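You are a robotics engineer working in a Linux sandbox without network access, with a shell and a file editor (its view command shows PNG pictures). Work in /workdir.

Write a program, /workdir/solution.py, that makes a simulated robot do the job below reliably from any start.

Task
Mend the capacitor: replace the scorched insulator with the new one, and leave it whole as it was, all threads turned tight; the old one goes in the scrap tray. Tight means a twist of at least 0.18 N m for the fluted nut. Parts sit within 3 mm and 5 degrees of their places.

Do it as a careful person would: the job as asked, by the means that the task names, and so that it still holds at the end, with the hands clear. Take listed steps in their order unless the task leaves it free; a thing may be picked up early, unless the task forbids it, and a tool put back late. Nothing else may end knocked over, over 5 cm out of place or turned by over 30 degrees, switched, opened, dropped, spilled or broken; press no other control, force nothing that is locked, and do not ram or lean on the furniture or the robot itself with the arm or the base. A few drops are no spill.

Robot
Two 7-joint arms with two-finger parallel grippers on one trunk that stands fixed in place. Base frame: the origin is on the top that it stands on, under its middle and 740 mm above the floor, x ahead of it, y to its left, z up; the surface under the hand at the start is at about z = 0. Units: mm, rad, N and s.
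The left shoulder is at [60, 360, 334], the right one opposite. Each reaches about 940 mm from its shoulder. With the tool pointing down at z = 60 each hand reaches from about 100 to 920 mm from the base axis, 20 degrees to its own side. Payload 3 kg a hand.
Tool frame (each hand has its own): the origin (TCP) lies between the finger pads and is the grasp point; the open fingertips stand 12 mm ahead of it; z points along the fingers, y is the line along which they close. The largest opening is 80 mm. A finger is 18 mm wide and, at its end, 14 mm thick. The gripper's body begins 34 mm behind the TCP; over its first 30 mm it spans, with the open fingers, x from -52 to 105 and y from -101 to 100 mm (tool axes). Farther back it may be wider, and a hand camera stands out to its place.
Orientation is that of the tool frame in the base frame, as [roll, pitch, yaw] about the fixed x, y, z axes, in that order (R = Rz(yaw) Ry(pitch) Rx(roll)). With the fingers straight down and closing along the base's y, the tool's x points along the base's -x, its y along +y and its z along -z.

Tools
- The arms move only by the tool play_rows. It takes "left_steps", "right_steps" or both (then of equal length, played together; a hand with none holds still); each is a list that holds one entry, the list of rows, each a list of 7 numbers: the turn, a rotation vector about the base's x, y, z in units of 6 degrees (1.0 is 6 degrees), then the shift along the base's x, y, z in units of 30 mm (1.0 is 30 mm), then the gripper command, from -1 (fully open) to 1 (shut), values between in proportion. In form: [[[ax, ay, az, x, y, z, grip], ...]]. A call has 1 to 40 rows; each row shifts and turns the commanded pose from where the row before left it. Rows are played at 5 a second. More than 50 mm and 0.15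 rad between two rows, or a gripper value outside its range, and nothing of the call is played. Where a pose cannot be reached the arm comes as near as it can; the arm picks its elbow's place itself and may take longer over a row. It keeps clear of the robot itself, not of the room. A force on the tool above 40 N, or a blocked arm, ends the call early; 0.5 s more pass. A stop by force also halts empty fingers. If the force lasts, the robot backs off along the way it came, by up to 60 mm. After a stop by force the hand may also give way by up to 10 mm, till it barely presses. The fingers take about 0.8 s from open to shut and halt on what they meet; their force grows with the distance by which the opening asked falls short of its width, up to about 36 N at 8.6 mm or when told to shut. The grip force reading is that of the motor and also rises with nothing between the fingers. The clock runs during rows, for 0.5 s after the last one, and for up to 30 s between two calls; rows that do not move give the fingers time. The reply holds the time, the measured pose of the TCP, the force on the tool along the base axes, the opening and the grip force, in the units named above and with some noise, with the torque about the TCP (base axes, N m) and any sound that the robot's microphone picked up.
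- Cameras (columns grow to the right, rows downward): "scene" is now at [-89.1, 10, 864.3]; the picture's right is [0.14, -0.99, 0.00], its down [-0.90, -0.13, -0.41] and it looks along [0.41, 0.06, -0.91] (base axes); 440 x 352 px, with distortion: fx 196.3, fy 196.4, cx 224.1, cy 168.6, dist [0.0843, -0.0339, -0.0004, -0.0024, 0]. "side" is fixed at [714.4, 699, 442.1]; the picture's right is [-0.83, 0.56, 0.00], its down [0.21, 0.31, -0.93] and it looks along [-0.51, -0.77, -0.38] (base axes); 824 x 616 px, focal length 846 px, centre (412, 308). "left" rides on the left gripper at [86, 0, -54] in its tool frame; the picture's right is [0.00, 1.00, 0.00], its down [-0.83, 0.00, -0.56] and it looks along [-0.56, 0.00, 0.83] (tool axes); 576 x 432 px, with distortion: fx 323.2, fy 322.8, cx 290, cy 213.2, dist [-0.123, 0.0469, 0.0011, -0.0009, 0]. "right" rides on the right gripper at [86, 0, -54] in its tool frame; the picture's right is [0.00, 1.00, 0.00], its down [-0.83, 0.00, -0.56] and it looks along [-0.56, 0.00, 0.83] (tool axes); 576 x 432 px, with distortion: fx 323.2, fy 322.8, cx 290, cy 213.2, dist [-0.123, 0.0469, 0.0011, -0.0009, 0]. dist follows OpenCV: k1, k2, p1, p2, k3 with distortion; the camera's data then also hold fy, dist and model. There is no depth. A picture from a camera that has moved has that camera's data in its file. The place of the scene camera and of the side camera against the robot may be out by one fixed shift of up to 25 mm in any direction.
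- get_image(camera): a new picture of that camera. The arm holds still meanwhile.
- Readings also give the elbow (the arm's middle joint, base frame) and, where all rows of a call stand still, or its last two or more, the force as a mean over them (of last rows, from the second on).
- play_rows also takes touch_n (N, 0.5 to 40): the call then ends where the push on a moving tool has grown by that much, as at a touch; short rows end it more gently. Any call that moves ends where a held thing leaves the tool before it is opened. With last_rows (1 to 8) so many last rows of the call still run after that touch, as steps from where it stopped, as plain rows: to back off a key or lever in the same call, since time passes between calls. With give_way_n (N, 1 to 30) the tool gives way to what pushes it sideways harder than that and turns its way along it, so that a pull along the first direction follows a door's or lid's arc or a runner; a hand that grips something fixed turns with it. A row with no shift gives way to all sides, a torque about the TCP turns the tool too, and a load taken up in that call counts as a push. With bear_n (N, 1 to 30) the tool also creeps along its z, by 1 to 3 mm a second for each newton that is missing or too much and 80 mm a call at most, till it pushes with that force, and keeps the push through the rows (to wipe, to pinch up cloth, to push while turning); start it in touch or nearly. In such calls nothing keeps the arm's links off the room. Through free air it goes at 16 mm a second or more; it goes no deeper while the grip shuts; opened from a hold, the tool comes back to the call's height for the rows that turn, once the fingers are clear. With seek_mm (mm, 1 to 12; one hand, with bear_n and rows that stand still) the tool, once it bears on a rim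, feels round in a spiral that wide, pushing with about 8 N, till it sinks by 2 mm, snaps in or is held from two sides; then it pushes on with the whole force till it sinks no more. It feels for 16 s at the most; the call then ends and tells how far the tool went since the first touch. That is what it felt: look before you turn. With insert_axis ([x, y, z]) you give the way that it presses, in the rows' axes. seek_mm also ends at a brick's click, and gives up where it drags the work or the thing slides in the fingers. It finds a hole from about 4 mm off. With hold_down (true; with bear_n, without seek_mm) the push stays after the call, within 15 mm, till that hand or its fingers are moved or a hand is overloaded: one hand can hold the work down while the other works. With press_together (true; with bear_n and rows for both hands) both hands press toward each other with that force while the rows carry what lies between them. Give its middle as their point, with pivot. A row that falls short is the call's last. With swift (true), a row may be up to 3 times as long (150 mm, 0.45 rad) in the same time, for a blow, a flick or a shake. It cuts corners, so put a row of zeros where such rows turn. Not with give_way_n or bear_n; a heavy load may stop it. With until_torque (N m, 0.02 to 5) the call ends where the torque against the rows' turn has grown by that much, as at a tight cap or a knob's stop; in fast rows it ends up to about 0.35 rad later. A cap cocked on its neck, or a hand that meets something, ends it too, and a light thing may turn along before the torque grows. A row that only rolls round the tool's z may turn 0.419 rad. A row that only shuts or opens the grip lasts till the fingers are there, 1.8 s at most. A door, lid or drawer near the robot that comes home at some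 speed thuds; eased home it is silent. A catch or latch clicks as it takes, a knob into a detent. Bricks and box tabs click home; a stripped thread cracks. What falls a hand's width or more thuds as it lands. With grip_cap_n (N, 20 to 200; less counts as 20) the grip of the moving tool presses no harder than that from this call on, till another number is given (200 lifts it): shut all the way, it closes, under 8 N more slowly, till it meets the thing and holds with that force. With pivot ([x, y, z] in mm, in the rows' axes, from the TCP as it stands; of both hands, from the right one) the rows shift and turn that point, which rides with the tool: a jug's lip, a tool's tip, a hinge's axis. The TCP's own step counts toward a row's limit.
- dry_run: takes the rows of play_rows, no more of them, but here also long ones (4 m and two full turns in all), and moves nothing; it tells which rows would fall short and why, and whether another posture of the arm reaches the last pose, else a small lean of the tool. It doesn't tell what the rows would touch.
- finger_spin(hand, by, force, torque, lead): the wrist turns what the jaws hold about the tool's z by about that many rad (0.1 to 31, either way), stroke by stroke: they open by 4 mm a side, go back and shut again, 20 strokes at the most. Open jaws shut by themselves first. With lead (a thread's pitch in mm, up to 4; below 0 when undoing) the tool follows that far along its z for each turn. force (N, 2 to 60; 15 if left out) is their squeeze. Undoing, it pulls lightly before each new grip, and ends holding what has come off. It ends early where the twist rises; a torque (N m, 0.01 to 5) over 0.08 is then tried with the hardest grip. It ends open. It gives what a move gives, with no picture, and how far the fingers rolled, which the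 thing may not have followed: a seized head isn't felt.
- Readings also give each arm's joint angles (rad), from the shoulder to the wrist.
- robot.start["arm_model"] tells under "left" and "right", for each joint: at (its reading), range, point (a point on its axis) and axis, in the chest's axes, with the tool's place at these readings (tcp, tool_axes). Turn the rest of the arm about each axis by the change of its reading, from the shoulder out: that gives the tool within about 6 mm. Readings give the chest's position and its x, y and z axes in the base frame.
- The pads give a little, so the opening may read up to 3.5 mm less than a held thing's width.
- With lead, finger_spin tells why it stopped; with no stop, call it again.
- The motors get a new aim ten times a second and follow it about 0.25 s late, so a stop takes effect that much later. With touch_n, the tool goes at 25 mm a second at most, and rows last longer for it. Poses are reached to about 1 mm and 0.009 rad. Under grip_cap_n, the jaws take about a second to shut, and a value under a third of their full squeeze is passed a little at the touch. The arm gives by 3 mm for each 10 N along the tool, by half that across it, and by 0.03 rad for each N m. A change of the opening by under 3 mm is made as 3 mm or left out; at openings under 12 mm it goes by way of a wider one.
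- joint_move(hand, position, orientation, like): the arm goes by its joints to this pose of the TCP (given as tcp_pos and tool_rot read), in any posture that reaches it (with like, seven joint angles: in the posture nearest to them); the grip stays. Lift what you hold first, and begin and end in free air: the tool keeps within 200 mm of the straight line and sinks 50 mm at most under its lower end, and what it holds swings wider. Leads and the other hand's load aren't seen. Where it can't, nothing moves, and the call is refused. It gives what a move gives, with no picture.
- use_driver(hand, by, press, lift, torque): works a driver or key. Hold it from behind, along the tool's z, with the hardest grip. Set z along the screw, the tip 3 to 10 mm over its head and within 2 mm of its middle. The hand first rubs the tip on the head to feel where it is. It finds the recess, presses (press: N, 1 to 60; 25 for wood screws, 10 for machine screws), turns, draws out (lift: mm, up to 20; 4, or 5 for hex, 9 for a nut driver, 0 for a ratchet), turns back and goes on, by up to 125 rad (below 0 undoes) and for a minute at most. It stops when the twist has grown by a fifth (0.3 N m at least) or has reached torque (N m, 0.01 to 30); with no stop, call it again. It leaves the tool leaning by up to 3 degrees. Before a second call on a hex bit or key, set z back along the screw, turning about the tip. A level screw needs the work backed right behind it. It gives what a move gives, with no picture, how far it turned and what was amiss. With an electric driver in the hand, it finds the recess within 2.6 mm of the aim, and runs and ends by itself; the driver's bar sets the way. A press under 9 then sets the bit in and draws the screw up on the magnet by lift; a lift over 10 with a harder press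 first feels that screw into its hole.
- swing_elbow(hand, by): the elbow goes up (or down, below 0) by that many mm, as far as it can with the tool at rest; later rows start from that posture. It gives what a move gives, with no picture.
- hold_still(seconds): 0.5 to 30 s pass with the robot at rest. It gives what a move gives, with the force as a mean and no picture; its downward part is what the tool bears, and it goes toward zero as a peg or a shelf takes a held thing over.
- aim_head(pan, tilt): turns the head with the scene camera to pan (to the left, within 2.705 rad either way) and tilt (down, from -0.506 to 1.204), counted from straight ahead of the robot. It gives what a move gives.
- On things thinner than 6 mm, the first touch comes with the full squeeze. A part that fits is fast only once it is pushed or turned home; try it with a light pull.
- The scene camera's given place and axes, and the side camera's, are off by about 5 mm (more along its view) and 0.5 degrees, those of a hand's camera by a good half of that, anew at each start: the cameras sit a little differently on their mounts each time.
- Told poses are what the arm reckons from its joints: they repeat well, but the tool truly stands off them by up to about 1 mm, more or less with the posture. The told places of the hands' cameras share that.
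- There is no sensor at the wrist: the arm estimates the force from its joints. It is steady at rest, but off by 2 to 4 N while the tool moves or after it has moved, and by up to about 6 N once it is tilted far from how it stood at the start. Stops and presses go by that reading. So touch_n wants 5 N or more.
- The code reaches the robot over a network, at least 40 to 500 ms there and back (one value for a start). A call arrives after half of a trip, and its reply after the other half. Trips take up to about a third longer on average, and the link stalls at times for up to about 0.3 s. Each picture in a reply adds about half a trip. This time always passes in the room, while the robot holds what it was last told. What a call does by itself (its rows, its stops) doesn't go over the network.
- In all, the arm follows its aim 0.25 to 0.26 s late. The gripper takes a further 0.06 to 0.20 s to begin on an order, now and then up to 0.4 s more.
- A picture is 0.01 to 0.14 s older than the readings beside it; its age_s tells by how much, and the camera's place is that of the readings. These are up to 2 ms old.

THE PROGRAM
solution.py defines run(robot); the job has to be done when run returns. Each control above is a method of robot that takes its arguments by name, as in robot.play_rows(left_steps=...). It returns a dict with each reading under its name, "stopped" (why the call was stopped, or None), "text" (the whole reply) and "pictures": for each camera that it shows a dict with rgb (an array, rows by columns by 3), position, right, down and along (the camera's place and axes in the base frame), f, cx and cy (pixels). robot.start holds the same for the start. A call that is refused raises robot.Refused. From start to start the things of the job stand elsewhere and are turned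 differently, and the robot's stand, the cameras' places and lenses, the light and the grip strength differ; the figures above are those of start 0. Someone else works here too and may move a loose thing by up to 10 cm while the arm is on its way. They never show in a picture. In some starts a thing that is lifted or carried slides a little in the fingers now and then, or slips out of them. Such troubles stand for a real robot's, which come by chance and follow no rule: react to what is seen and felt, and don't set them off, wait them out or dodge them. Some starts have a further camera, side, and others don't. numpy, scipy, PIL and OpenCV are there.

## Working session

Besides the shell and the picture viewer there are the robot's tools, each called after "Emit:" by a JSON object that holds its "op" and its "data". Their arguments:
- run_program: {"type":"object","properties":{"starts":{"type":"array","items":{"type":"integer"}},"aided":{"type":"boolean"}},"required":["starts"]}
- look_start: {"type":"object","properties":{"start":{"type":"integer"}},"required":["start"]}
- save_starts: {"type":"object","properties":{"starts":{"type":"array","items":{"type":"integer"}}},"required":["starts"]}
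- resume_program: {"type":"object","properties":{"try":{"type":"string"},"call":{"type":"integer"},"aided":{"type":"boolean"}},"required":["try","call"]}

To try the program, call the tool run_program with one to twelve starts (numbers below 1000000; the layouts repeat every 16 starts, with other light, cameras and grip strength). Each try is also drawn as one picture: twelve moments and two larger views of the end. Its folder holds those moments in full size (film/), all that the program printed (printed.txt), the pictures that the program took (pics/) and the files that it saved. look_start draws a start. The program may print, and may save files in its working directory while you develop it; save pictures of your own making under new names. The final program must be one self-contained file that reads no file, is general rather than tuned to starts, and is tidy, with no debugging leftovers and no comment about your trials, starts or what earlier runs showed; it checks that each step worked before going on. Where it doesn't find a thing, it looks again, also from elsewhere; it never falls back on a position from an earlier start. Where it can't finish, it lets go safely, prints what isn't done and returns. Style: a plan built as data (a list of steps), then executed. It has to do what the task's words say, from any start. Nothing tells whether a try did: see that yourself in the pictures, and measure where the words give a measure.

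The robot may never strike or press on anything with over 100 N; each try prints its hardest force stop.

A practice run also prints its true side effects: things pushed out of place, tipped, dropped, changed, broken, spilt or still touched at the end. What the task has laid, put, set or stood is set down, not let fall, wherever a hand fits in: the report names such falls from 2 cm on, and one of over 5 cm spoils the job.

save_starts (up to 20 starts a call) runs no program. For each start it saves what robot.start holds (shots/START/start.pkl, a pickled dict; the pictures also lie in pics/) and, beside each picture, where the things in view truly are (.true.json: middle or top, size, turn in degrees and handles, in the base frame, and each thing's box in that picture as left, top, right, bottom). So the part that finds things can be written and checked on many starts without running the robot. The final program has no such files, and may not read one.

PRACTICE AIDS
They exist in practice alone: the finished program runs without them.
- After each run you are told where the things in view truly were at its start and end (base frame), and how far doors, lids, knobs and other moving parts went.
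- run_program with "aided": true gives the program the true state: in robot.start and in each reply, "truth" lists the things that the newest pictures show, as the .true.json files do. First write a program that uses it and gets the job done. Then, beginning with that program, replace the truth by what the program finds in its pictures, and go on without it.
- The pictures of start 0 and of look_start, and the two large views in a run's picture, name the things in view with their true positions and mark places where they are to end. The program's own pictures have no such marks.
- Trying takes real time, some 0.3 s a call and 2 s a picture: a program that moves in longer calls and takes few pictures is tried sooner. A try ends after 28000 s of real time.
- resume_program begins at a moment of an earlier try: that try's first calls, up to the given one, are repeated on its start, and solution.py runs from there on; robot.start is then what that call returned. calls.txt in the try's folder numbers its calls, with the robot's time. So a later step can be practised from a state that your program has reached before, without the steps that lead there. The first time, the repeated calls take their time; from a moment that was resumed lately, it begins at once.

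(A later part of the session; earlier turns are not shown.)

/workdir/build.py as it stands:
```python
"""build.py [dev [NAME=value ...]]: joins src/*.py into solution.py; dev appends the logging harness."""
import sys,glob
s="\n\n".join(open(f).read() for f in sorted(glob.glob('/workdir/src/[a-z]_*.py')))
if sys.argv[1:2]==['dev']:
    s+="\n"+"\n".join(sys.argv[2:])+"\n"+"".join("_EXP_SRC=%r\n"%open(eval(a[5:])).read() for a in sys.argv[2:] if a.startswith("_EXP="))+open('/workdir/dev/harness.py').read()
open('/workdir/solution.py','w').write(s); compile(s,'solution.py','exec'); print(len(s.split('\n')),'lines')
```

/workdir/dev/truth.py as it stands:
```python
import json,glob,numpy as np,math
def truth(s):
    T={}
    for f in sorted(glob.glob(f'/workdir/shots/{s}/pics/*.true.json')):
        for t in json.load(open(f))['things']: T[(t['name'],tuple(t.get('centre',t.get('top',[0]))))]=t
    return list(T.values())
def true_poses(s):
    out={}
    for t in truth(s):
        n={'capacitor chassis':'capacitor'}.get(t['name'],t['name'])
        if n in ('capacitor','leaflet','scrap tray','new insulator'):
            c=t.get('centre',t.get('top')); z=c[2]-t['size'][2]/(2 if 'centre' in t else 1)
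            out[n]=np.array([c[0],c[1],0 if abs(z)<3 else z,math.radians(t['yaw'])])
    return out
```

```bash
cd /workdir; cat src/e_job.py; cat dev/harness.py
```

```text
# ---------------------------------------------------------------- the steps

class Job(Handling):
    """The steps of the plan. Each can be begun again after a setback, from whatever state that left."""

    home = None   # where the capacitor stood, if it had to be shifted

    def get_ready(self):
        """Raise both hands and park the left one, with its shoulder turned away from the work."""
        for arm in (self.arm, self.idle_arm):
            arm.follow(at_height(arm.goal * LEVEL, max(arm.goal[2], 380)))
        spot = arm.shoulder[:2] + PARKING_RADIUS * heading(PARKING_AZIMUTH)
        arm.follow(*arm.curve(arm.goal, pose_at(*spot, PARKING_HEIGHT, PARKING_AZIMUTH)))
        arm.straighten(tolerance=0.15)
        self.arm.pillars = pillars_about(arm)

    def look_closely(self, thing):
        """Measure a thing's pose from nearby, from two sides."""
        yaw = self.arm.goal[3] + self.twist
        if not self.recognise(thing, [self.look_at(thing.pose, 230, yaw + turn, ahead=45) for turn in (0.0, 1.5)]):
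            self.hunt(thing)

    def elbow_room(self, chassis):
        """How far the hand could roll on either nut of a capacitor at this pose, if it can handle the plates there."""
        costs = self.awkwardness(wound_ways(chassis + 60 * UP, math.pi), hand_underside(80), [self.capacitor])
        return min(max((np.ptp(run[:, 3]) for run in self.sweeps(nut, chassis, margin=12)), default=0)
                   for nut in self.things.values() if nut.kind is NUT) if costs.min() < 30 else 0.0

    def shift_capacitor(self, pose):
        """Slide the whole capacitor to the pose, taking some of its weight."""
        def grasps_for_both_ends(capacitor):
            places, costs = self.grasps(capacitor)
            there = compose(pose + math.pi * round((capacitor.pose[3] - pose[3]) / math.pi) * TURN,
                            relative(capacitor.pose, places))
            return places, costs + self.awkwardness(there, hand_underside(40), [capacitor], rise=50)

        arm, capacitor = self.arm, self.capacitor
        for grip in CAPACITOR_GRIPS:
            capacitor.kind = replace(CHASSIS, grip=grip)
            if grasps_for_both_ends(capacitor)[1].min() < 40:
                break
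        self.approach(capacitor, grasps_for_both_ends)
        arm.shut_on(capacitor)
        arm.take_up(capacitor)
        self.bare |= np.isfinite(relief(capacitor.pose, CHASSIS, CHASSIS.solids, 10))
        start, goal = arm.goal, at_height(arm.places_for(pose) * LEVEL, arm.goal[2])
        goal[3] = start[3] + wrap(goal[3] - start[3], math.pi)
        arm.play(paced([start, start + 4 * UP, goal + 4 * UP], 3, 0.02))
        arm.ease_off()
        arm.let_go()
        self.sight(capacitor, self.look_at(capacitor.pose, 170, arm.goal[3], ahead=35))

    def work_site(self):
        """The nearest pose on free table that leaves the hand enough room to work on the capacitor."""
        here = self.capacitor.pose
        free = self.bare | np.isfinite(relief(here, CHASSIS, CHASSIS.solids, 25))
        free &= np.isinf(self.heights(12, [self.capacitor]))
        shifts = sorted(lattice(ticks(-156, 156, 12), ticks(-156, 156, 12)), key=np.linalg.norm)
        sites = [here + pose_at(*shift) for shift in shifts if np.linalg.norm(shift) < 160 and cell_values(
            free, spread_out(np.linspace(here, here + pose_at(*shift), 4), footprint(CHASSIS, 4))).all()]
        for enough in (4.4, 2.2, 1.0):
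            for site in [here, *sites]:
                if self.elbow_room(site) > (enough / 2 + 0.5 if site is here else enough):
                    return site
        raise Setback("there is no room to work on the capacitor")

    def make_room(self, capacitor):
        """Shift the capacitor a little, if it stands too near the robot for the hand."""
        site = self.work_site()
        if distance(site, capacitor.pose) > 1:
            self.home = capacitor.pose if self.home is None else self.home
            self.shift_capacitor(site)
            if distance(site, capacitor.pose) > 12:
                raise Setback("the capacitor did not get to where it was to stand")
        ways = wound_ways(capacitor.pose + 60 * UP, math.pi)
        costs = self.awkwardness(ways, hand_underside(80), [capacitor])
        self.work_yaw = ways[(costs + 10 * np.abs(ways[:, 3] - self.arm.azimuth(ways) - 0.8)).argmin(), 3]

    def keep_room_for(self, *parts):
        """Choose a berth on the table for each of the parts that will need one, in this order."""
        for part in parts:
            if part.mounted or self.grasps(part)[1].min() > 45:
                poses, costs = self.berths(part)
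                part.berth = poses[costs.argmin()] if np.isfinite(costs).any() else None
                if part.berth is None and part.mounted:
                    self.survey()
                    raise Setback(f"there is no room for the {part.name} on the table")

    def take_off(self, part):
        """Take the part off the capacitor and lay it aside."""
        if part.mounted and part.kind is NUT and not part.fell:
            self.unscrew(part)
        elif not self.arm.load:
            self.pick(part)
        self.check_hold(self.arm.look())
        self.lay_aside(part)

    def lies_in_tray(self, part):
        return gap_to(self.tray, spread_out(part.pose, footprint(part.kind))).max() < 0 and part.pose[2] < 12

    def scrap(self, part):
        """Take the part off the capacitor and lay it in the scrap tray."""
        arm = self.arm
        if part.mounted or arm.load or not self.lies_in_tray(part):
            self.fetch(part)
            if not self.set_down(self.aim_at(self.tray, self.tray_places), TRAY_FLOOR, rise=4, gap=5):
                raise Setback(f"the {part.name} met something on its way into the tray")
        self.sight(self.tray, self.look_at(self.tray.pose, 180, arm.goal[3] + self.twist))
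        self.sight(part, arm.look())
        if not self.lies_in_tray(part):
            raise Setback(f"the {part.name} is not to be seen in the tray")

    def put_on(self, part):
        """Put the part on the studs."""
        arm, is_nut = self.arm, part.kind in attitudes(NUT)
        if not part.mounted or part.fell:
            self.fetch(part)
            self.lower_onto_studs(part)
            arm.let_go()
            part.mounted, part.lift, part.berth = True, (THREAD_LENGTH + 1) * is_nut, None
        if not is_nut:
            self.rise(150)
            view = arm.look()
            if not self.sight(self.capacitor, view):
                raise Setback("the capacitor has moved")
            if not self.in_place(part, view):
                self.miss(part)

    def screw_tight(self, nut):
        """Run the nut down and turn it till the twist rises, give it a firm turn more, and try the twist again."""
        arm, rises = self.arm, [False]
        self.put_on(nut)
        self.approach(nut, self.turning_grasps)
        low, high = self.stroke_range(nut)
        self.run_down(nut, low, high)
        for torque in (0.3,) * 5 + (0.25,) * 4 + (0.21,) * 3:
            self.reach_round(nut, high)
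            rolled = arm.spin(min(high - low, 2.0), torque)
            self.measure_lift(nut)
            rises.append(rolled is not None and nut.lift < 0.9)
            if rises[-1]:
                if rolled < 0.5 and (rises[-2] or sum(rises) > 2):
                    nut.lift = 0.0
                    return
                self.stroke(nut, high, high - 0.4)
                arm.set_jaws(NUT.grip.opening)
        raise Setback(f"the {nut.name} did not come tight")

    def put_back(self, capacitor):
        """Slide the capacitor back to where it stood, if it was shifted by more than a little."""
        if self.home is not None and distance(capacitor.pose, self.home) > 25:
            self.shift_capacitor(self.home)
            if distance(capacitor.pose, self.home) > 25:
                raise Setback("the capacitor is not back where it stood")

    def inspect(self, capacitor):
        """See that every part sits in its place."""
        view = self.look_at(capacitor.pose, 170, self.work_yaw, ahead=35)
        if not self.sight(capacitor, view):
            raise Setback("the capacitor has moved")
        astray = [part.name for part in self.mounted() if not self.in_place(part, view)]
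        if astray:
            raise Setback("not seen in its place: " + ", ".join(astray))

    def withdraw(self):
        self.travel(at_height(self.arm.in_the_open(self.arm.goal * LEVEL), 330))

    def recover(self):
        """After a setback: open empty fingers, come up out of the things, and find what has fallen."""
        arm = self.arm
        self.twist = wrap(self.twist + 0.31, 0.8)
        if arm.load is self.capacitor:
            arm.ease_off()
            arm.let_go()
        if not arm.load and arm.opening < arm.width - 5:
            arm.set_jaws(arm.width + 12)
        self.come_clear()
        for thing in self.things.values():
            if thing.lost:
                (self.hunt if thing is self.capacitor else self.track_down)(thing)

    def put_down(self):
        """Lay the load aside; where there is no room for that, set it on whatever is under the hand."""
        if self.arm.load:
            try:
                self.lay_aside(self.arm.load)
            finally:
                if self.arm.load:
                    self.arm.touch_down(-self.arm.hold[2])
                    self.arm.let_go()

    def give_up(self):
        """Put down what is held, and leave the hands clear."""
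        for ending in (self.recover, self.put_down, self.withdraw):
            try:
                ending()
            except (Setback, self.robot.Refused) as trouble:
                print(f"While letting go: {trouble}")


PLAN = [
    (Job.get_ready,),
    (Job.survey, "leaflet", "capacitor"),
    (Job.calibrate, "capacitor"),
    (Job.survey, "leaflet", "capacitor", "scrap tray", "new insulator"),
    (Job.look_closely, "scrap tray"),
    (Job.make_room, "capacitor"),
    (Job.keep_room_for, "terminal plate", "clamp bridge", "new insulator", "first nut", "second nut"),
    (Job.take_off, "first nut"),
    (Job.take_off, "second nut"),
    (Job.take_off, "clamp bridge"),
    (Job.take_off, "terminal plate"),
    (Job.scrap, "scorched insulator"),
    (Job.put_on, "new insulator"),
    (Job.put_on, "terminal plate"),
    (Job.put_on, "clamp bridge"),
    (Job.put_on, "first nut"),
    (Job.screw_tight, "first nut"),
    (Job.put_on, "second nut"),
    (Job.screw_tight, "second nut"),
    (Job.put_back, "capacitor"),
    (Job.inspect, "capacitor"),
    (Job.withdraw,),
]
GOES = 8


def title(step):
    return " ".join([step[0].__name__.replace("_", " "), ", ".join(step[1:])]).strip()


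def carry_out(job, step):
    """Have up to GOES goes at a step. Returns whether it worked."""
    action, *names = step
    job.dead_ends.clear()
    for go in range(GOES):
        try:
            if go:
                job.recover()
            action(job, *(job.things[name] for name in names))
            return True
        except (Setback, job.robot.Refused) as trouble:
            print(f"{title(step)}: {trouble}")
    return False


def run(robot):
    job = Job(robot)
    for number, step in enumerate(PLAN):
        if not carry_out(job, step):
            job.give_up()
            print("Not done: " + "; ".join(title(left) for left in PLAN[number:]))
            return
    print("The capacitor is mended and the scorched insulator lies in the scrap tray.")


# ================================================================ DEV HARNESS (never in the final build)
import pickle as _pk, time as _tm, traceback as _tb, os as _os, glob as _gl
_REPLAY = globals().get("_REPLAY")      # (folder, number of calls)
_STOP = globals().get("_STOP")
_EXP = globals().get("_EXP")            # file that takes over when the replay ends
class _Takeover(BaseException): pass
_real_run = run
_L = []
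_state = dict(clock=0.0, depth=0, truth={}, n=0, log=None, pics=0)

def _log(*a):
    line = "%4d %6.1f %s%s" % (_state["n"], _state["clock"], " " * _state["depth"], " ".join(str(x) for x in a))
    _state["log"].write(line + "\n"); _state["log"].flush()

def _r(x, d=1):
    if isinstance(x, Thing): return x.name
    if isinstance(x, View): return "view"
    if isinstance(x, Arm): return x.side
    if isinstance(x, np.ndarray):
        if x.ndim > 1 or x.size > 12: return "arr%s" % (x.shape,)
        if len(x) == 6 and abs(x[4:]).max() < 0.0005: x = x[:4]
        return "[" + " ".join(("%.1f" if i < 3 else "%.3f") % v for i, v in enumerate(x)) + "]"
    if isinstance(x, (float, np.floating)): return "%.2f" % x
    if isinstance(x, (list, tuple)): return "(" + ",".join(_r(v) for v in x[:5]) + ")"
    return str(x)

class _Spy:
    def __init__(s, robot, old=None):
        s._r, s._old, s.Refused = robot, old or [], robot.Refused
        s.start = s._old[0] if s._old else robot.start
        s._f = open("calls.pkl", "wb"); s._dump(s.start); s._old = s._old[1:]
    def _dump(s, x):
        _pk.dump(x, s._f); s._f.flush()
    def __getattr__(s, name):
        def call(**k):
            if s._old:
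                nm, kk, r = s._old.pop(0)
                if nm != name: raise RuntimeError("replay diverged: %s / %s" % (nm, name))
                if name == "play_rows":
                    key = [q for q in k if q.endswith("_steps")][0]
                    a, b = np.array(k[key]), np.array(kk.get(key, [[[0]]]))
                    if a.shape != b.shape or np.abs(a - b).max() > 0.02: _log("REPLAY DIFFERS", a.shape, b.shape)
                if isinstance(r, dict):
                    r = dict(r); r["pictures"] = {c: dict(p, rgb=cv2.imdecode(p["rgb"], 1)) for c, p in r.get("pictures", {}).items()}
            else:
                if _EXP and not _state.get("taken"): _state["taken"] = 1; raise _Takeover
                try: r = _inject(s._r, k) if name == "play_rows" and _DROP else getattr(s._r, name)(**k)
                except s._r.Refused as e: r = str(e)
            _state["n"] += 1
            if isinstance(r, str):
                s._dump((name, k, r)); _log("REFUSED", name, r); raise s.Refused(r)
            s._dump((name, k, dict(r, pictures={c: dict(p, rgb=cv2.imencode(".jpg", p["rgb"], [cv2.IMWRITE_JPEG_QUALITY, 100, cv2.IMWRITE_JPEG_SAMPLING_FACTOR, cv2.IMWRITE_JPEG_SAMPLING_FACTOR_444])[1] if _state["n"] > 900 else cv2.imencode(".png", p["rgb"], [cv2.IMWRITE_PNG_COMPRESSION, 6])[1]) for c, p in (r.get("pictures") or {}).items()})))
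            _state["clock"] = r.get("clock", _state["clock"])
            if name == "get_image":
                _state["truth"] = r.get("truth") or []; _log("PIC", k["camera"]); _watch()
            if name == "dry_run" and "fall short" in r["text"]: _log("dry:", r["text"].replace("\n", " / ")[:230])
            if name in ("finger_spin", "joint_move") or r.get("stopped") and "as much as" not in r["text"]:
                _log(name.upper(), {q: v for q, v in k.items() if "steps" not in q and name != "joint_move"}, [l for l in r["text"].split("\n") if not l.startswith(("left_", "right_", "chest", "head", "clock"))], r.get("right_tcp_pos"), r.get("right_width"), r.get("right_joint angles"))
            elif name == "play_rows":
                odd = [l for l in r["text"].split("\n") if not l.startswith(("left_", "right_", "chest", "head", "clock", "stops so far", "right joints", "left joints")) and "as much as" not in l]
                if odd: _log("NOTE", odd)
            return r
        return call

_DROP = globals().get("_DROP")          # chance per carried row that the harness lets the load fall
_rng = np.random.default_rng()
def _inject(robot, k):
    job = _state.get("job"); rows = k.get("right_steps", [[]])[0]
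    if job is None or job.arm.load is None or not job.arm.load.seat or len(rows) < 3 or "bear_n" in k or _rng.random() > _DROP * len(rows) * (0.3 if "touch_n" in k else 1):
        return robot.play_rows(**k)
    cut = _rng.integers(1, len(rows)); part = job.arm.load
    r = robot.play_rows(**dict(k, right_steps=[rows[:cut]]))
    if r["stopped"]: return r
    robot.play_rows(right_steps=[[[0, 0, 0, 0, 0, 0, max(1 - (part.kind.grip.width + 3.5) / 40, -1)]] * 3])
    r = robot.play_rows(right_steps=[[[0, 0, 0, 0, 0, 0, 1]]])
    _log("INJECTED DROP", part.name, "at", r["right_tcp_pos"], "w", r["right_width"])
    return dict(r, stopped="the held thing left the tool", text=r["text"] + "\nthe held thing left the tool")

def _watch():
    """Log true changes of things that the program doesn't expect."""
    seen, job = _state.setdefault("seen", {}), _state.get("job")
    for t in _state["truth"]:
        if "centre" not in t or t["name"] in ("stand-off", "lower plate"): continue
        c = np.array(t["centre"], float)
        mine = [q for q in job.things.values() if _TRUE.get(q.name, q.name) == t["name"]]
        known = [job.arm.load_pose() if q is job.arm.load else job.pose_of(q) for q in mine if (job.capacitor.pose if q.mounted else q.pose) is not None]
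        off = min([np.linalg.norm(k[:2] - c[:2]) for k in known], default=None)
        old = seen.setdefault(t["name"], [])
        new = bool(old) and min(np.linalg.norm(c - o) for o in old[-4:]) > 8
        if (new and off is not None and off > 12) or ((t.get("tilt") or 0) > 8 and new): _log("UNEXPECTED", t["name"], t["centre"], "yaw", t.get("yaw"), "tilt", t.get("tilt"), "was", old[-1])
        if new or not old: old.append(c)
    lost = [q for q in job.things.values() if q.lost]
    for q in lost: _log("LOST TRUTH", q.name, [(t["centre"], t.get("yaw"), t.get("tilt")) for t in _state["truth"] if t["name"] == _TRUE.get(q.name, q.name)])

_TRUE = {"capacitor": "capacitor chassis", "first nut": "fluted nut", "second nut": "fluted nut"}
def _truth(thing, near):
    c = [t for t in _state["truth"] if t["name"] == _TRUE.get(thing.name, thing.name) and "centre" in t]
    if not c or near is None: return ""
    t = min(c, key=lambda t: np.linalg.norm(np.array(t["centre"][:2]) - near[:2]))
    return "TRUE d=%s dz=%.0f dyaw=%.0f tilt=%s" % (np.round(near[:2] - t["centre"][:2], 1), near[2] + thing.kind.height / 2 - t["centre"][2], math.degrees(wrap(near[3] - math.radians(t["yaw"]), math.pi)) if thing.kind.period else 0, t.get("tilt"))

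def _trace(cls, name, after=None, enter=True):
    f = getattr(cls, name)
    def g(self, *a, **k):
        head = "%s(%s)" % (name, ",".join([_r(x) for x in a] + ["%s=%s" % (q, _r(v)) for q, v in k.items()]))
        if enter: _log(head); _state["depth"] += 1
        try: r = f(self, *a, **k)
        except Setback as e:
            if not hasattr(e, "seen"): e.seen = 1; _log("SETBACK", e)
            raise
        finally: _state["depth"] -= enter
        if after: _log("" if enter else head, "->", _r(r), after(self, *a))
        return r
    g.__name__ = name
    setattr(cls, name, g)

_fit0 = fit
def fit(views, solids, to_camera, start, spread, spans=(6, 3, 2, 2)):
    r = _fit0(views, solids, to_camera, start, spread, spans)
    if len(spans) > 1: _L.append(r)
    return r
def _best():
    r = sorted(_L, key=lambda f: -f[0]); _L.clear()
    keep = []
    for s, x in r:
        if all(np.linalg.norm(x[:3] - y[:3]) > 1.5 for _, y in keep): keep.append((s, x))
    return " ".join("%.2f%s" % (s, _r(x)) for s, x in keep[:2])

for _n in "survey hunt track_down drag approach lift_off fetch lay_aside set_down aim_at unscrew recover shift_capacitor run_down".split():
    _trace(Job, _n)
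_trace(Job, "calibrate", lambda s, t: _best() + " " + "cam " + _r(s.arm.mount[:3, 3]) + _truth(t, t.pose))
_trace(Job, "recognise", lambda s, t, *a: _best() + " " + _truth(t, t.pose), False)
_trace(Job, "find_fallen", lambda s, t, *a: _best() + " tipping %s " % (t.kind.tipping,) + _r(t.pose), False)
_trace(Job, "note_if_mounted", lambda s, t: "mounted %s fell %s " % (t.mounted, t.fell) + _truth(t, t.pose), False)
_trace(Arm, "drag", lambda s, *a: "at %s F %s" % (_r(s.place), s.reading[s.side + "_ft_force"]), False)
_trace(Job, "check_hold", lambda s, *a: _best() + " hold " + _r(s.arm.hold) + " " + _truth(s.arm.load, s.arm.load_pose()), False)
_trace(Job, "in_place", lambda s, t, *a: _best() + " seat " + _r(s.seat_of(t)) + _truth(t, s.seat_of(t)), False)
_trace(Job, "measure_lift", lambda s, t: _best() + " lift %.2f " % t.lift + _truth(t, s.pose_of(t)), False)
_trace(Job, "lower_onto_studs", lambda s, t: "")
_trace(Job, "stroke_range", lambda s, t: "", False)
_trace(Job, "stroke", lambda s, t, *a: "z %.1f w %.1f e %s F %s" % (s.arm.place[2], s.arm.width, _r(s.arm.place - s.arm.goal), s.arm.reading[s.arm.side + "_ft_force"]), False)
_trace(Job, "travel", lambda s, *a: "at %s q %s" % (_r(s.arm.place), np.round(s.arm.reading[s.arm.side + "_joint angles"], 2).tolist()), False)
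_trace(Arm, "feel", lambda s, *a: "at %s F %s" % (_r(s.place), s.reading[s.side + "_ft_force"]), False)
_trace(Arm, "touch_down", lambda s, *a: "", False)
_trace(Arm, "seek", lambda s, *a: "at %s" % _r(s.place), False)
_trace(Job, "work_site", lambda s, *a: "", False)
_trace(Job, "choose", lambda s, p, c, *a: "cheapest %.0f" % c.min(), False)
_trace(Job, "keep_room_for", lambda s, *a: " ".join(_r(p.berth) for p in a), False)
_trace(Arm, "settle", lambda s, *a: "e %s trim %s" % (_r(s.place - s.goal), _r(s.trim)), False)
_trace(Arm, "take_up", lambda s, *a: "hold %s w %.1f f %s" % (_r(s.hold), s.width, s.reading[s.side + "_finger_force"]), False)
PLAN = [(getattr(Job, st[0].__name__), *st[1:]) for st in PLAN]

_carry0 = carry_out
def carry_out(job, step):
    _state["depth"] = 0; _log("=====", title(step), "real %.0f cpu %.0f" % (_tm.time() - _state["t0"], _tm.process_time()))
    _state["job"] = job
    if _STOP and title(step) == _STOP: raise SystemExit
    return _carry0(job, step)

def _load_calls(folder, n=10 ** 9):
    out = []
    with open(folder + "/calls.pkl", "rb") as f:
        try:
            while len(out) <= n: out.append(_pk.load(f))
        except EOFError: pass
    return out

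_STATE = globals().get("_STATE")
def _from_state(robot):
    S = _pk.load(open(_STATE, "rb")); spy = _Spy(robot, [S["start"]]); job = _state["job"] = Job(spy); _state["taken"] = 1
    for name, d in S["things"].items(): job.things[name].__dict__.update(d, kind=globals()[S["kinds"][name]])
    job.__dict__.update(S["job"]); job.arm.__dict__.update(S["arm"]); job.arm.load = job.things.get(S["load"])
    _log("FROM STATE", robot.start.get("clock"), S["clock"], robot.start.get("right_tcp_pos"), job.arm.reading["right_tcp_pos"])
    if _EXP: exec(_EXP_SRC, dict(globals(), job=job))
    else:
        try: job.recover()
        except Setback as e: print("recover:", e)
    for step in PLAN[[title(s) for s in PLAN].index(S["step"]):]:
        if not carry_out(job, step): job.give_up(); print("Not done:", title(step)); return
    print("done")

def run(robot):
    _state["log"], _state["t0"] = open("log.txt", "w"), _tm.time()
    try:
        try: _from_state(robot) if _STATE else _real_run(_Spy(robot, _load_calls(*_REPLAY) if _REPLAY else None))
        except _Takeover:
            _state["depth"] = 0; exec(_EXP_SRC, dict(globals(), job=_state["job"]))
    except SystemExit:
        print("stopped early")
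    except Exception:
        _log(_tb.format_exc()); print(_tb.format_exc()[-900:])
    _log("END real %.0f" % (_tm.time() - _state["t0"]))
    print("calls", _state["n"], "clock %.0f" % _state["clock"], "real %.0f" % (_tm.time() - _state["t0"]))
```

```bash
cd /workdir; cat dev/t10.py | head -60; cat dev/inc.sh dev/sl.sh; nproc; python3 build.py dev "_DROP=0.008"; cp -r src dev/v11
```

```text
"""Replays the recorded surveys of old runs against the current sources."""
exec(open('/workdir/dev/off.py').read()); exec(open('/workdir/dev/truth.py').read())
import time,os
np.set_printoptions(suppress=True,linewidth=200,precision=2)
class Fake:
    class Refused(Exception): pass
    def __init__(s,start): s.start=start
    def dry_run(s,**k): return dict(text='')
def err(job,T):
    return ' '.join('%s %.1f/%.1f/%.0f'%(n[:3],distance(t.pose,T[n]),t.pose[2]-T[n][2],math.degrees(wrap(t.pose[3]-T[n][3],math.pi))) for n,t in job.things.items() if t.pose is not None and n in T)
def surveys(run,jobs=None):
    calls=load(run,75); s=int(run.split('start')[1])%16; T=true_poses(s)
    log=open(f'/workdir/runs/{run}/log.txt').read()
    m=re.search(r'\n *(\d+) .*-> None [\d.]+\[([^\]]*)\].* cam ',log); ncal=int(m.group(1)) if m else 999; corr=[float(v) for v in m.group(2).split()][-6:] if m else None
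    ns=[n for n in range(1,len(calls)) if calls[n][0]=='get_image' and mkview(calls,n,np.zeros(6)).hand[2,3]>390]
    out=[]
    for i in range(0,len(ns)-3,4):
        g=ns[i:i+4]; late=g[0]>ncal
        job=Job(Fake(calls[0])); views=[mkview(calls,n,corr if late else np.zeros(6)) for n in g]
        job.arm.doubt=1.0 if late else 8.0
        job.look_at=lambda *a,it=iter(views),**k: next(it); t0=time.time()
        try: job.survey(*[job.things[n] for n in ('leaflet','capacitor','scrap tray','new insulator')[:4 if late else 2]]); r='ok'
        except Setback as e: r=str(e)
        out.append('%s %s %s | %s %.0fs'%(run,g[0],r,err(job,T),time.time()-t0))
        if late and r=='ok': pickle.dump(dict(bare=job.bare,start=calls[0],poses={n:t.pose for n,t in job.things.items()}),open(f'/workdir/dev/bench{s}.pkl','wb'))
    return out
if __name__=='__main__':
    from multiprocessing import Pool
    runs=sys.argv[1:] or [p.split('/')[-2] for p in sorted(glob.glob('/workdir/runs/01[6-9]*/calls.pkl')) if '017' not in p]
    with Pool(2) as P:
        for o in P.imap(surveys,runs): print('\n'.join(o),flush=True)
#!/bin/bash
# inc.sh RUN: the incidents of a batch
for d in /workdir/runs/$1_*; do echo "== $(basename $d)"; grep "INJECTED\|SETBACK\|PLAY_ROWS\|UNEXPECTED\|NOTE \[\"right hand\|Traceback\|seek()" $d/log.txt | sed 's/right joints allow a turn[^]]*]//; s/  */ /g' | cut -c1-${2:-130} | head -${3:-14}; done
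# short log: sl.sh RUN [from] [to]
awk -v a=${2:-0} -v b=${3:-99999} '$1>=a && $1<=b' /workdir/runs/$1/log.txt | grep -vE "PIC right|look from|travel\(\[[-0-9. ]* (220|260|400)\.0|stroke\(|settle\(|feel\(.*False|note_if|recognise\(capacitor" | uniq -f2 | cut -c1-${4:-200}
2
2240 lines
```

```bash
cd /workdir; mkdir -p /tmp/benchbak && cp dev/bench*.pkl /tmp/benchbak/; ls runs | tr '\n' ' ' | cut -c1-3000; echo; df -h /workdir | tail -1; (OMP_NUM_THREADS=1 timeout 560 python3 dev/t10.py $(ls runs | grep -E '^0(32|35)_' | head -16) 2>&1 | cut -c1-170); cp /tmp/benchbak/*.pkl dev/
```

```text
002_start0 003_start0 004_start0 005_start0 006_start0 007_start0 008_start0 009_start0 009_start1 009_start2 010_start10 010_start11 010_start15 010_start2 010_start6 010_start8 011_start0 012_start0 013_start0 014_start15 015_start0 015_start15 015_start5 016_start0 017_start0 018_start15 018_start3 018_start4 018_start7 018_start8 018_start9 019_start1 019_start10 019_start11 019_start12 019_start13 019_start15 019_start2 019_start3 019_start5 019_start6 019_start7 019_start8 020_start0 021_start0 022_start6 022_start8 023_start6 023_start8 024_start0 024_start10 024_start11 024_start12 024_start13 024_start14 024_start15 024_start2 024_start3 024_start4 024_start5 024_start7 025_start4 026_start7 027_start1 027_start10 027_start11 027_start12 027_start13 027_start14 027_start15 027_start4 027_start5 027_start9 028_start16 028_start18 028_start19 028_start20 028_start21 028_start22 028_start23 028_start24 028_start26 028_start27 028_start28 028_start31 029_start32 029_start33 029_start34 029_start35 029_start36 029_start37 029_start39 029_start40 029_start41 029_start42 029_start45 029_start46 030_start100 030_start101 030_start102 030_start103 030_start104 030_start105 030_start106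 030_start107 030_start108 030_start109 030_start110 030_start111 031_start106 032_start48 032_start49 032_start50 032_start51 032_start52 032_start53 032_start55 032_start56 032_start57 032_start58 032_start59 032_start61 033_start56 034_start106 034_start107 034_start200 034_start201 034_start202 034_start203 034_start204 034_start205 034_start206 034_start207 034_start208 034_start58 035_start106 035_start209 035_start210 035_start211 035_start212 035_start213 035_start214 035_start215 035_start216 035_start217 035_start219 035_start222 036_start106 037_start106 038_start106 039_start209 040_start57 041_start51 

/dev/vda        252G  8.6G   73G  11% /
032_start48 9 ok | lea 1.5/3.9/0 cap 1.4/0.5/-0 5s
032_start48 45 ok | lea 0.8/2.2/0 cap 0.8/-0.6/-0 scr 2.7/-0.8/0 new 0.1/-0.5/-0 8s
032_start49 9 ok | lea 3.7/-3.7/1 cap 4.9/-3.9/1 4s
032_start49 45 ok | lea 1.8/3.2/0 cap 1.7/1.1/0 scr 2.8/1.4/-0 new 0.9/2.7/0 8s
032_start50 8 ok | lea 1.2/-3.6/0 cap 0.8/-6.2/0 5s
032_start50 44 ok | lea 0.4/2.1/0 cap 0.3/0.3/0 new 1.0/-0.4/0 9s
032_start51 9 ok | lea 6.0/1.6/1 cap 5.5/-2.0/1 5s
032_start51 45 ok | lea 2.3/1.0/1 cap 2.4/-1.2/0 scr 1.9/-0.8/-0 new 1.7/-0.6/0 8s
032_start52 9 ok | lea 1.8/1.7/-0 cap 0.2/-0.5/-0 5s
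032_start52 45 ok | lea 1.2/1.9/-0 cap 0.3/0.8/0 scr 2.2/1.7/0 new 0.9/-1.4/-0 8s
032_start53 9 ok | lea 5.0/-1.1/0 cap 3.6/-5.2/-1 4s
032_start53 45 ok | lea 0.8/2.1/0 cap 1.8/-0.3/-0 scr 1.9/-1.2/-0 new 1.3/-0.4/-1 8s
032_start55 9 ok | lea 3.6/1.6/0 cap 1.0/-3.7/-0 5s
032_start55 45 ok | lea 1.4/1.6/-0 cap 0.9/-1.5/-0 scr 2.2/-1.2/0 new 1.4/0.8/-0 8s
032_start56 10 ok | lea 5.2/0.9/0 cap 4.0/-1.5/-1 5s
032_start56 47 ok | lea 1.8/1.8/0 cap 0.8/0.2/-1 scr 3.1/-0.4/-0 new 1.9/-1.8/-1 7s
032_start57 9 ok | lea 2.6/0.9/1 cap 1.5/-7.3/-0 4s
032_start57 45 ok | lea 0.7/2.1/0 cap 2.6/-0.1/-0 scr 1.8/-1.2/-0 new 1.6/-0.6/-0 8s
032_start58 8 ok | lea 1.6/2.8/-0 cap 2.1/-1.6/0 5s
032_start58 44 ok | lea 1.7/1.6/0 cap 2.2/-2.2/0 scr 1.2/0.1/0 new 2.7/-0.3/-0 8s
032_start59 8 ok | lea 2.6/3.0/2 cap 6.2/-0.5/0 5s
032_start59 45 ok | lea 1.6/1.2/0 cap 2.1/-1.2/-1 new 1.0/-0.5/0 7s
032_start61 9 ok | lea 2.4/-3.6/0 cap 0.2/-7.0/-0 5s
032_start61 45 ok | lea 1.9/2.0/0 cap 0.9/-1.8/-1 scr 2.5/-1.3/-1 new 0.7/-1.7/-1 8s
035_start106 8 ok | lea 2.6/5.0/0 cap 4.9/0.4/0 5s
035_start106 44 ok | lea 2.3/2.0/0 cap 3.0/-0.6/0 scr 0.2/0.4/0 new 2.3/-0.4/1 8s
035_start209 9 ok | lea 1.8/-4.5/0 cap 1.5/-8.4/0 5s
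035_start209 45 ok | lea 3.8/2.4/-0 cap 3.5/0.7/-1 scr 3.0/-0.5/-1 new 1.2/-1.2/-1 8s
035_start210 9 ok | lea 5.1/2.7/-1 cap 5.0/-2.5/0 4s
035_start210 45 ok | lea 1.2/2.3/-0 cap 0.5/-0.1/0 new 0.4/-0.1/0 8s
035_start211 9 ok | lea 0.3/-1.1/0 cap 3.6/-2.5/0 5s
035_start211 45 ok | lea 1.4/1.7/1 cap 0.5/-0.6/0 scr 1.8/0.9/-1 new 0.5/0.7/0 8s
```

```bash
cd /workdir; python3 build.py; awk 'length>120{print FILENAME": "FNR}' solution.py; python3 -m pyflakes solution.py 2>&1 | head; python3 - <<'E'
import re,ast
s=open('/workdir/solution.py').read()
t=ast.parse(s)
names=set()
for n in ast.walk(t):
    if isinstance(n,(ast.FunctionDef,ast.ClassDef)): names.add(n.name)
for n in t.body:
    if isinstance(n,ast.Assign):
        for x in ast.walk(n.targets[0]):
            if isinstance(x,ast.Name): names.add(x.id)
    if isinstance(n,(ast.Import,ast.ImportFrom)):
        for a in n.names: names.add(a.asname or a.name)
for k in sorted(names):
    if len(re.findall(r'\b'+k+r'\b',s))<2: print('unused',k)
E
grep -n "open(\|pickle\|truth\|imwrite" solution.py; md5sum solution.py
```

```text
2043 lines
python3.13: No module named pyflakes
776:    def in_the_open(self, place):
787:        out, back = self.in_the_open(self.goal), self.in_the_open(goal)
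788:        detour = [self.in_the_open(place) for place in self.curve(out, back)[1:-1:2]]
1954:        self.travel(at_height(self.arm.in_the_open(self.arm.goal * LEVEL), 330))
bfe5a116cae28b4ea990f9972e00dce4  solution.py
```

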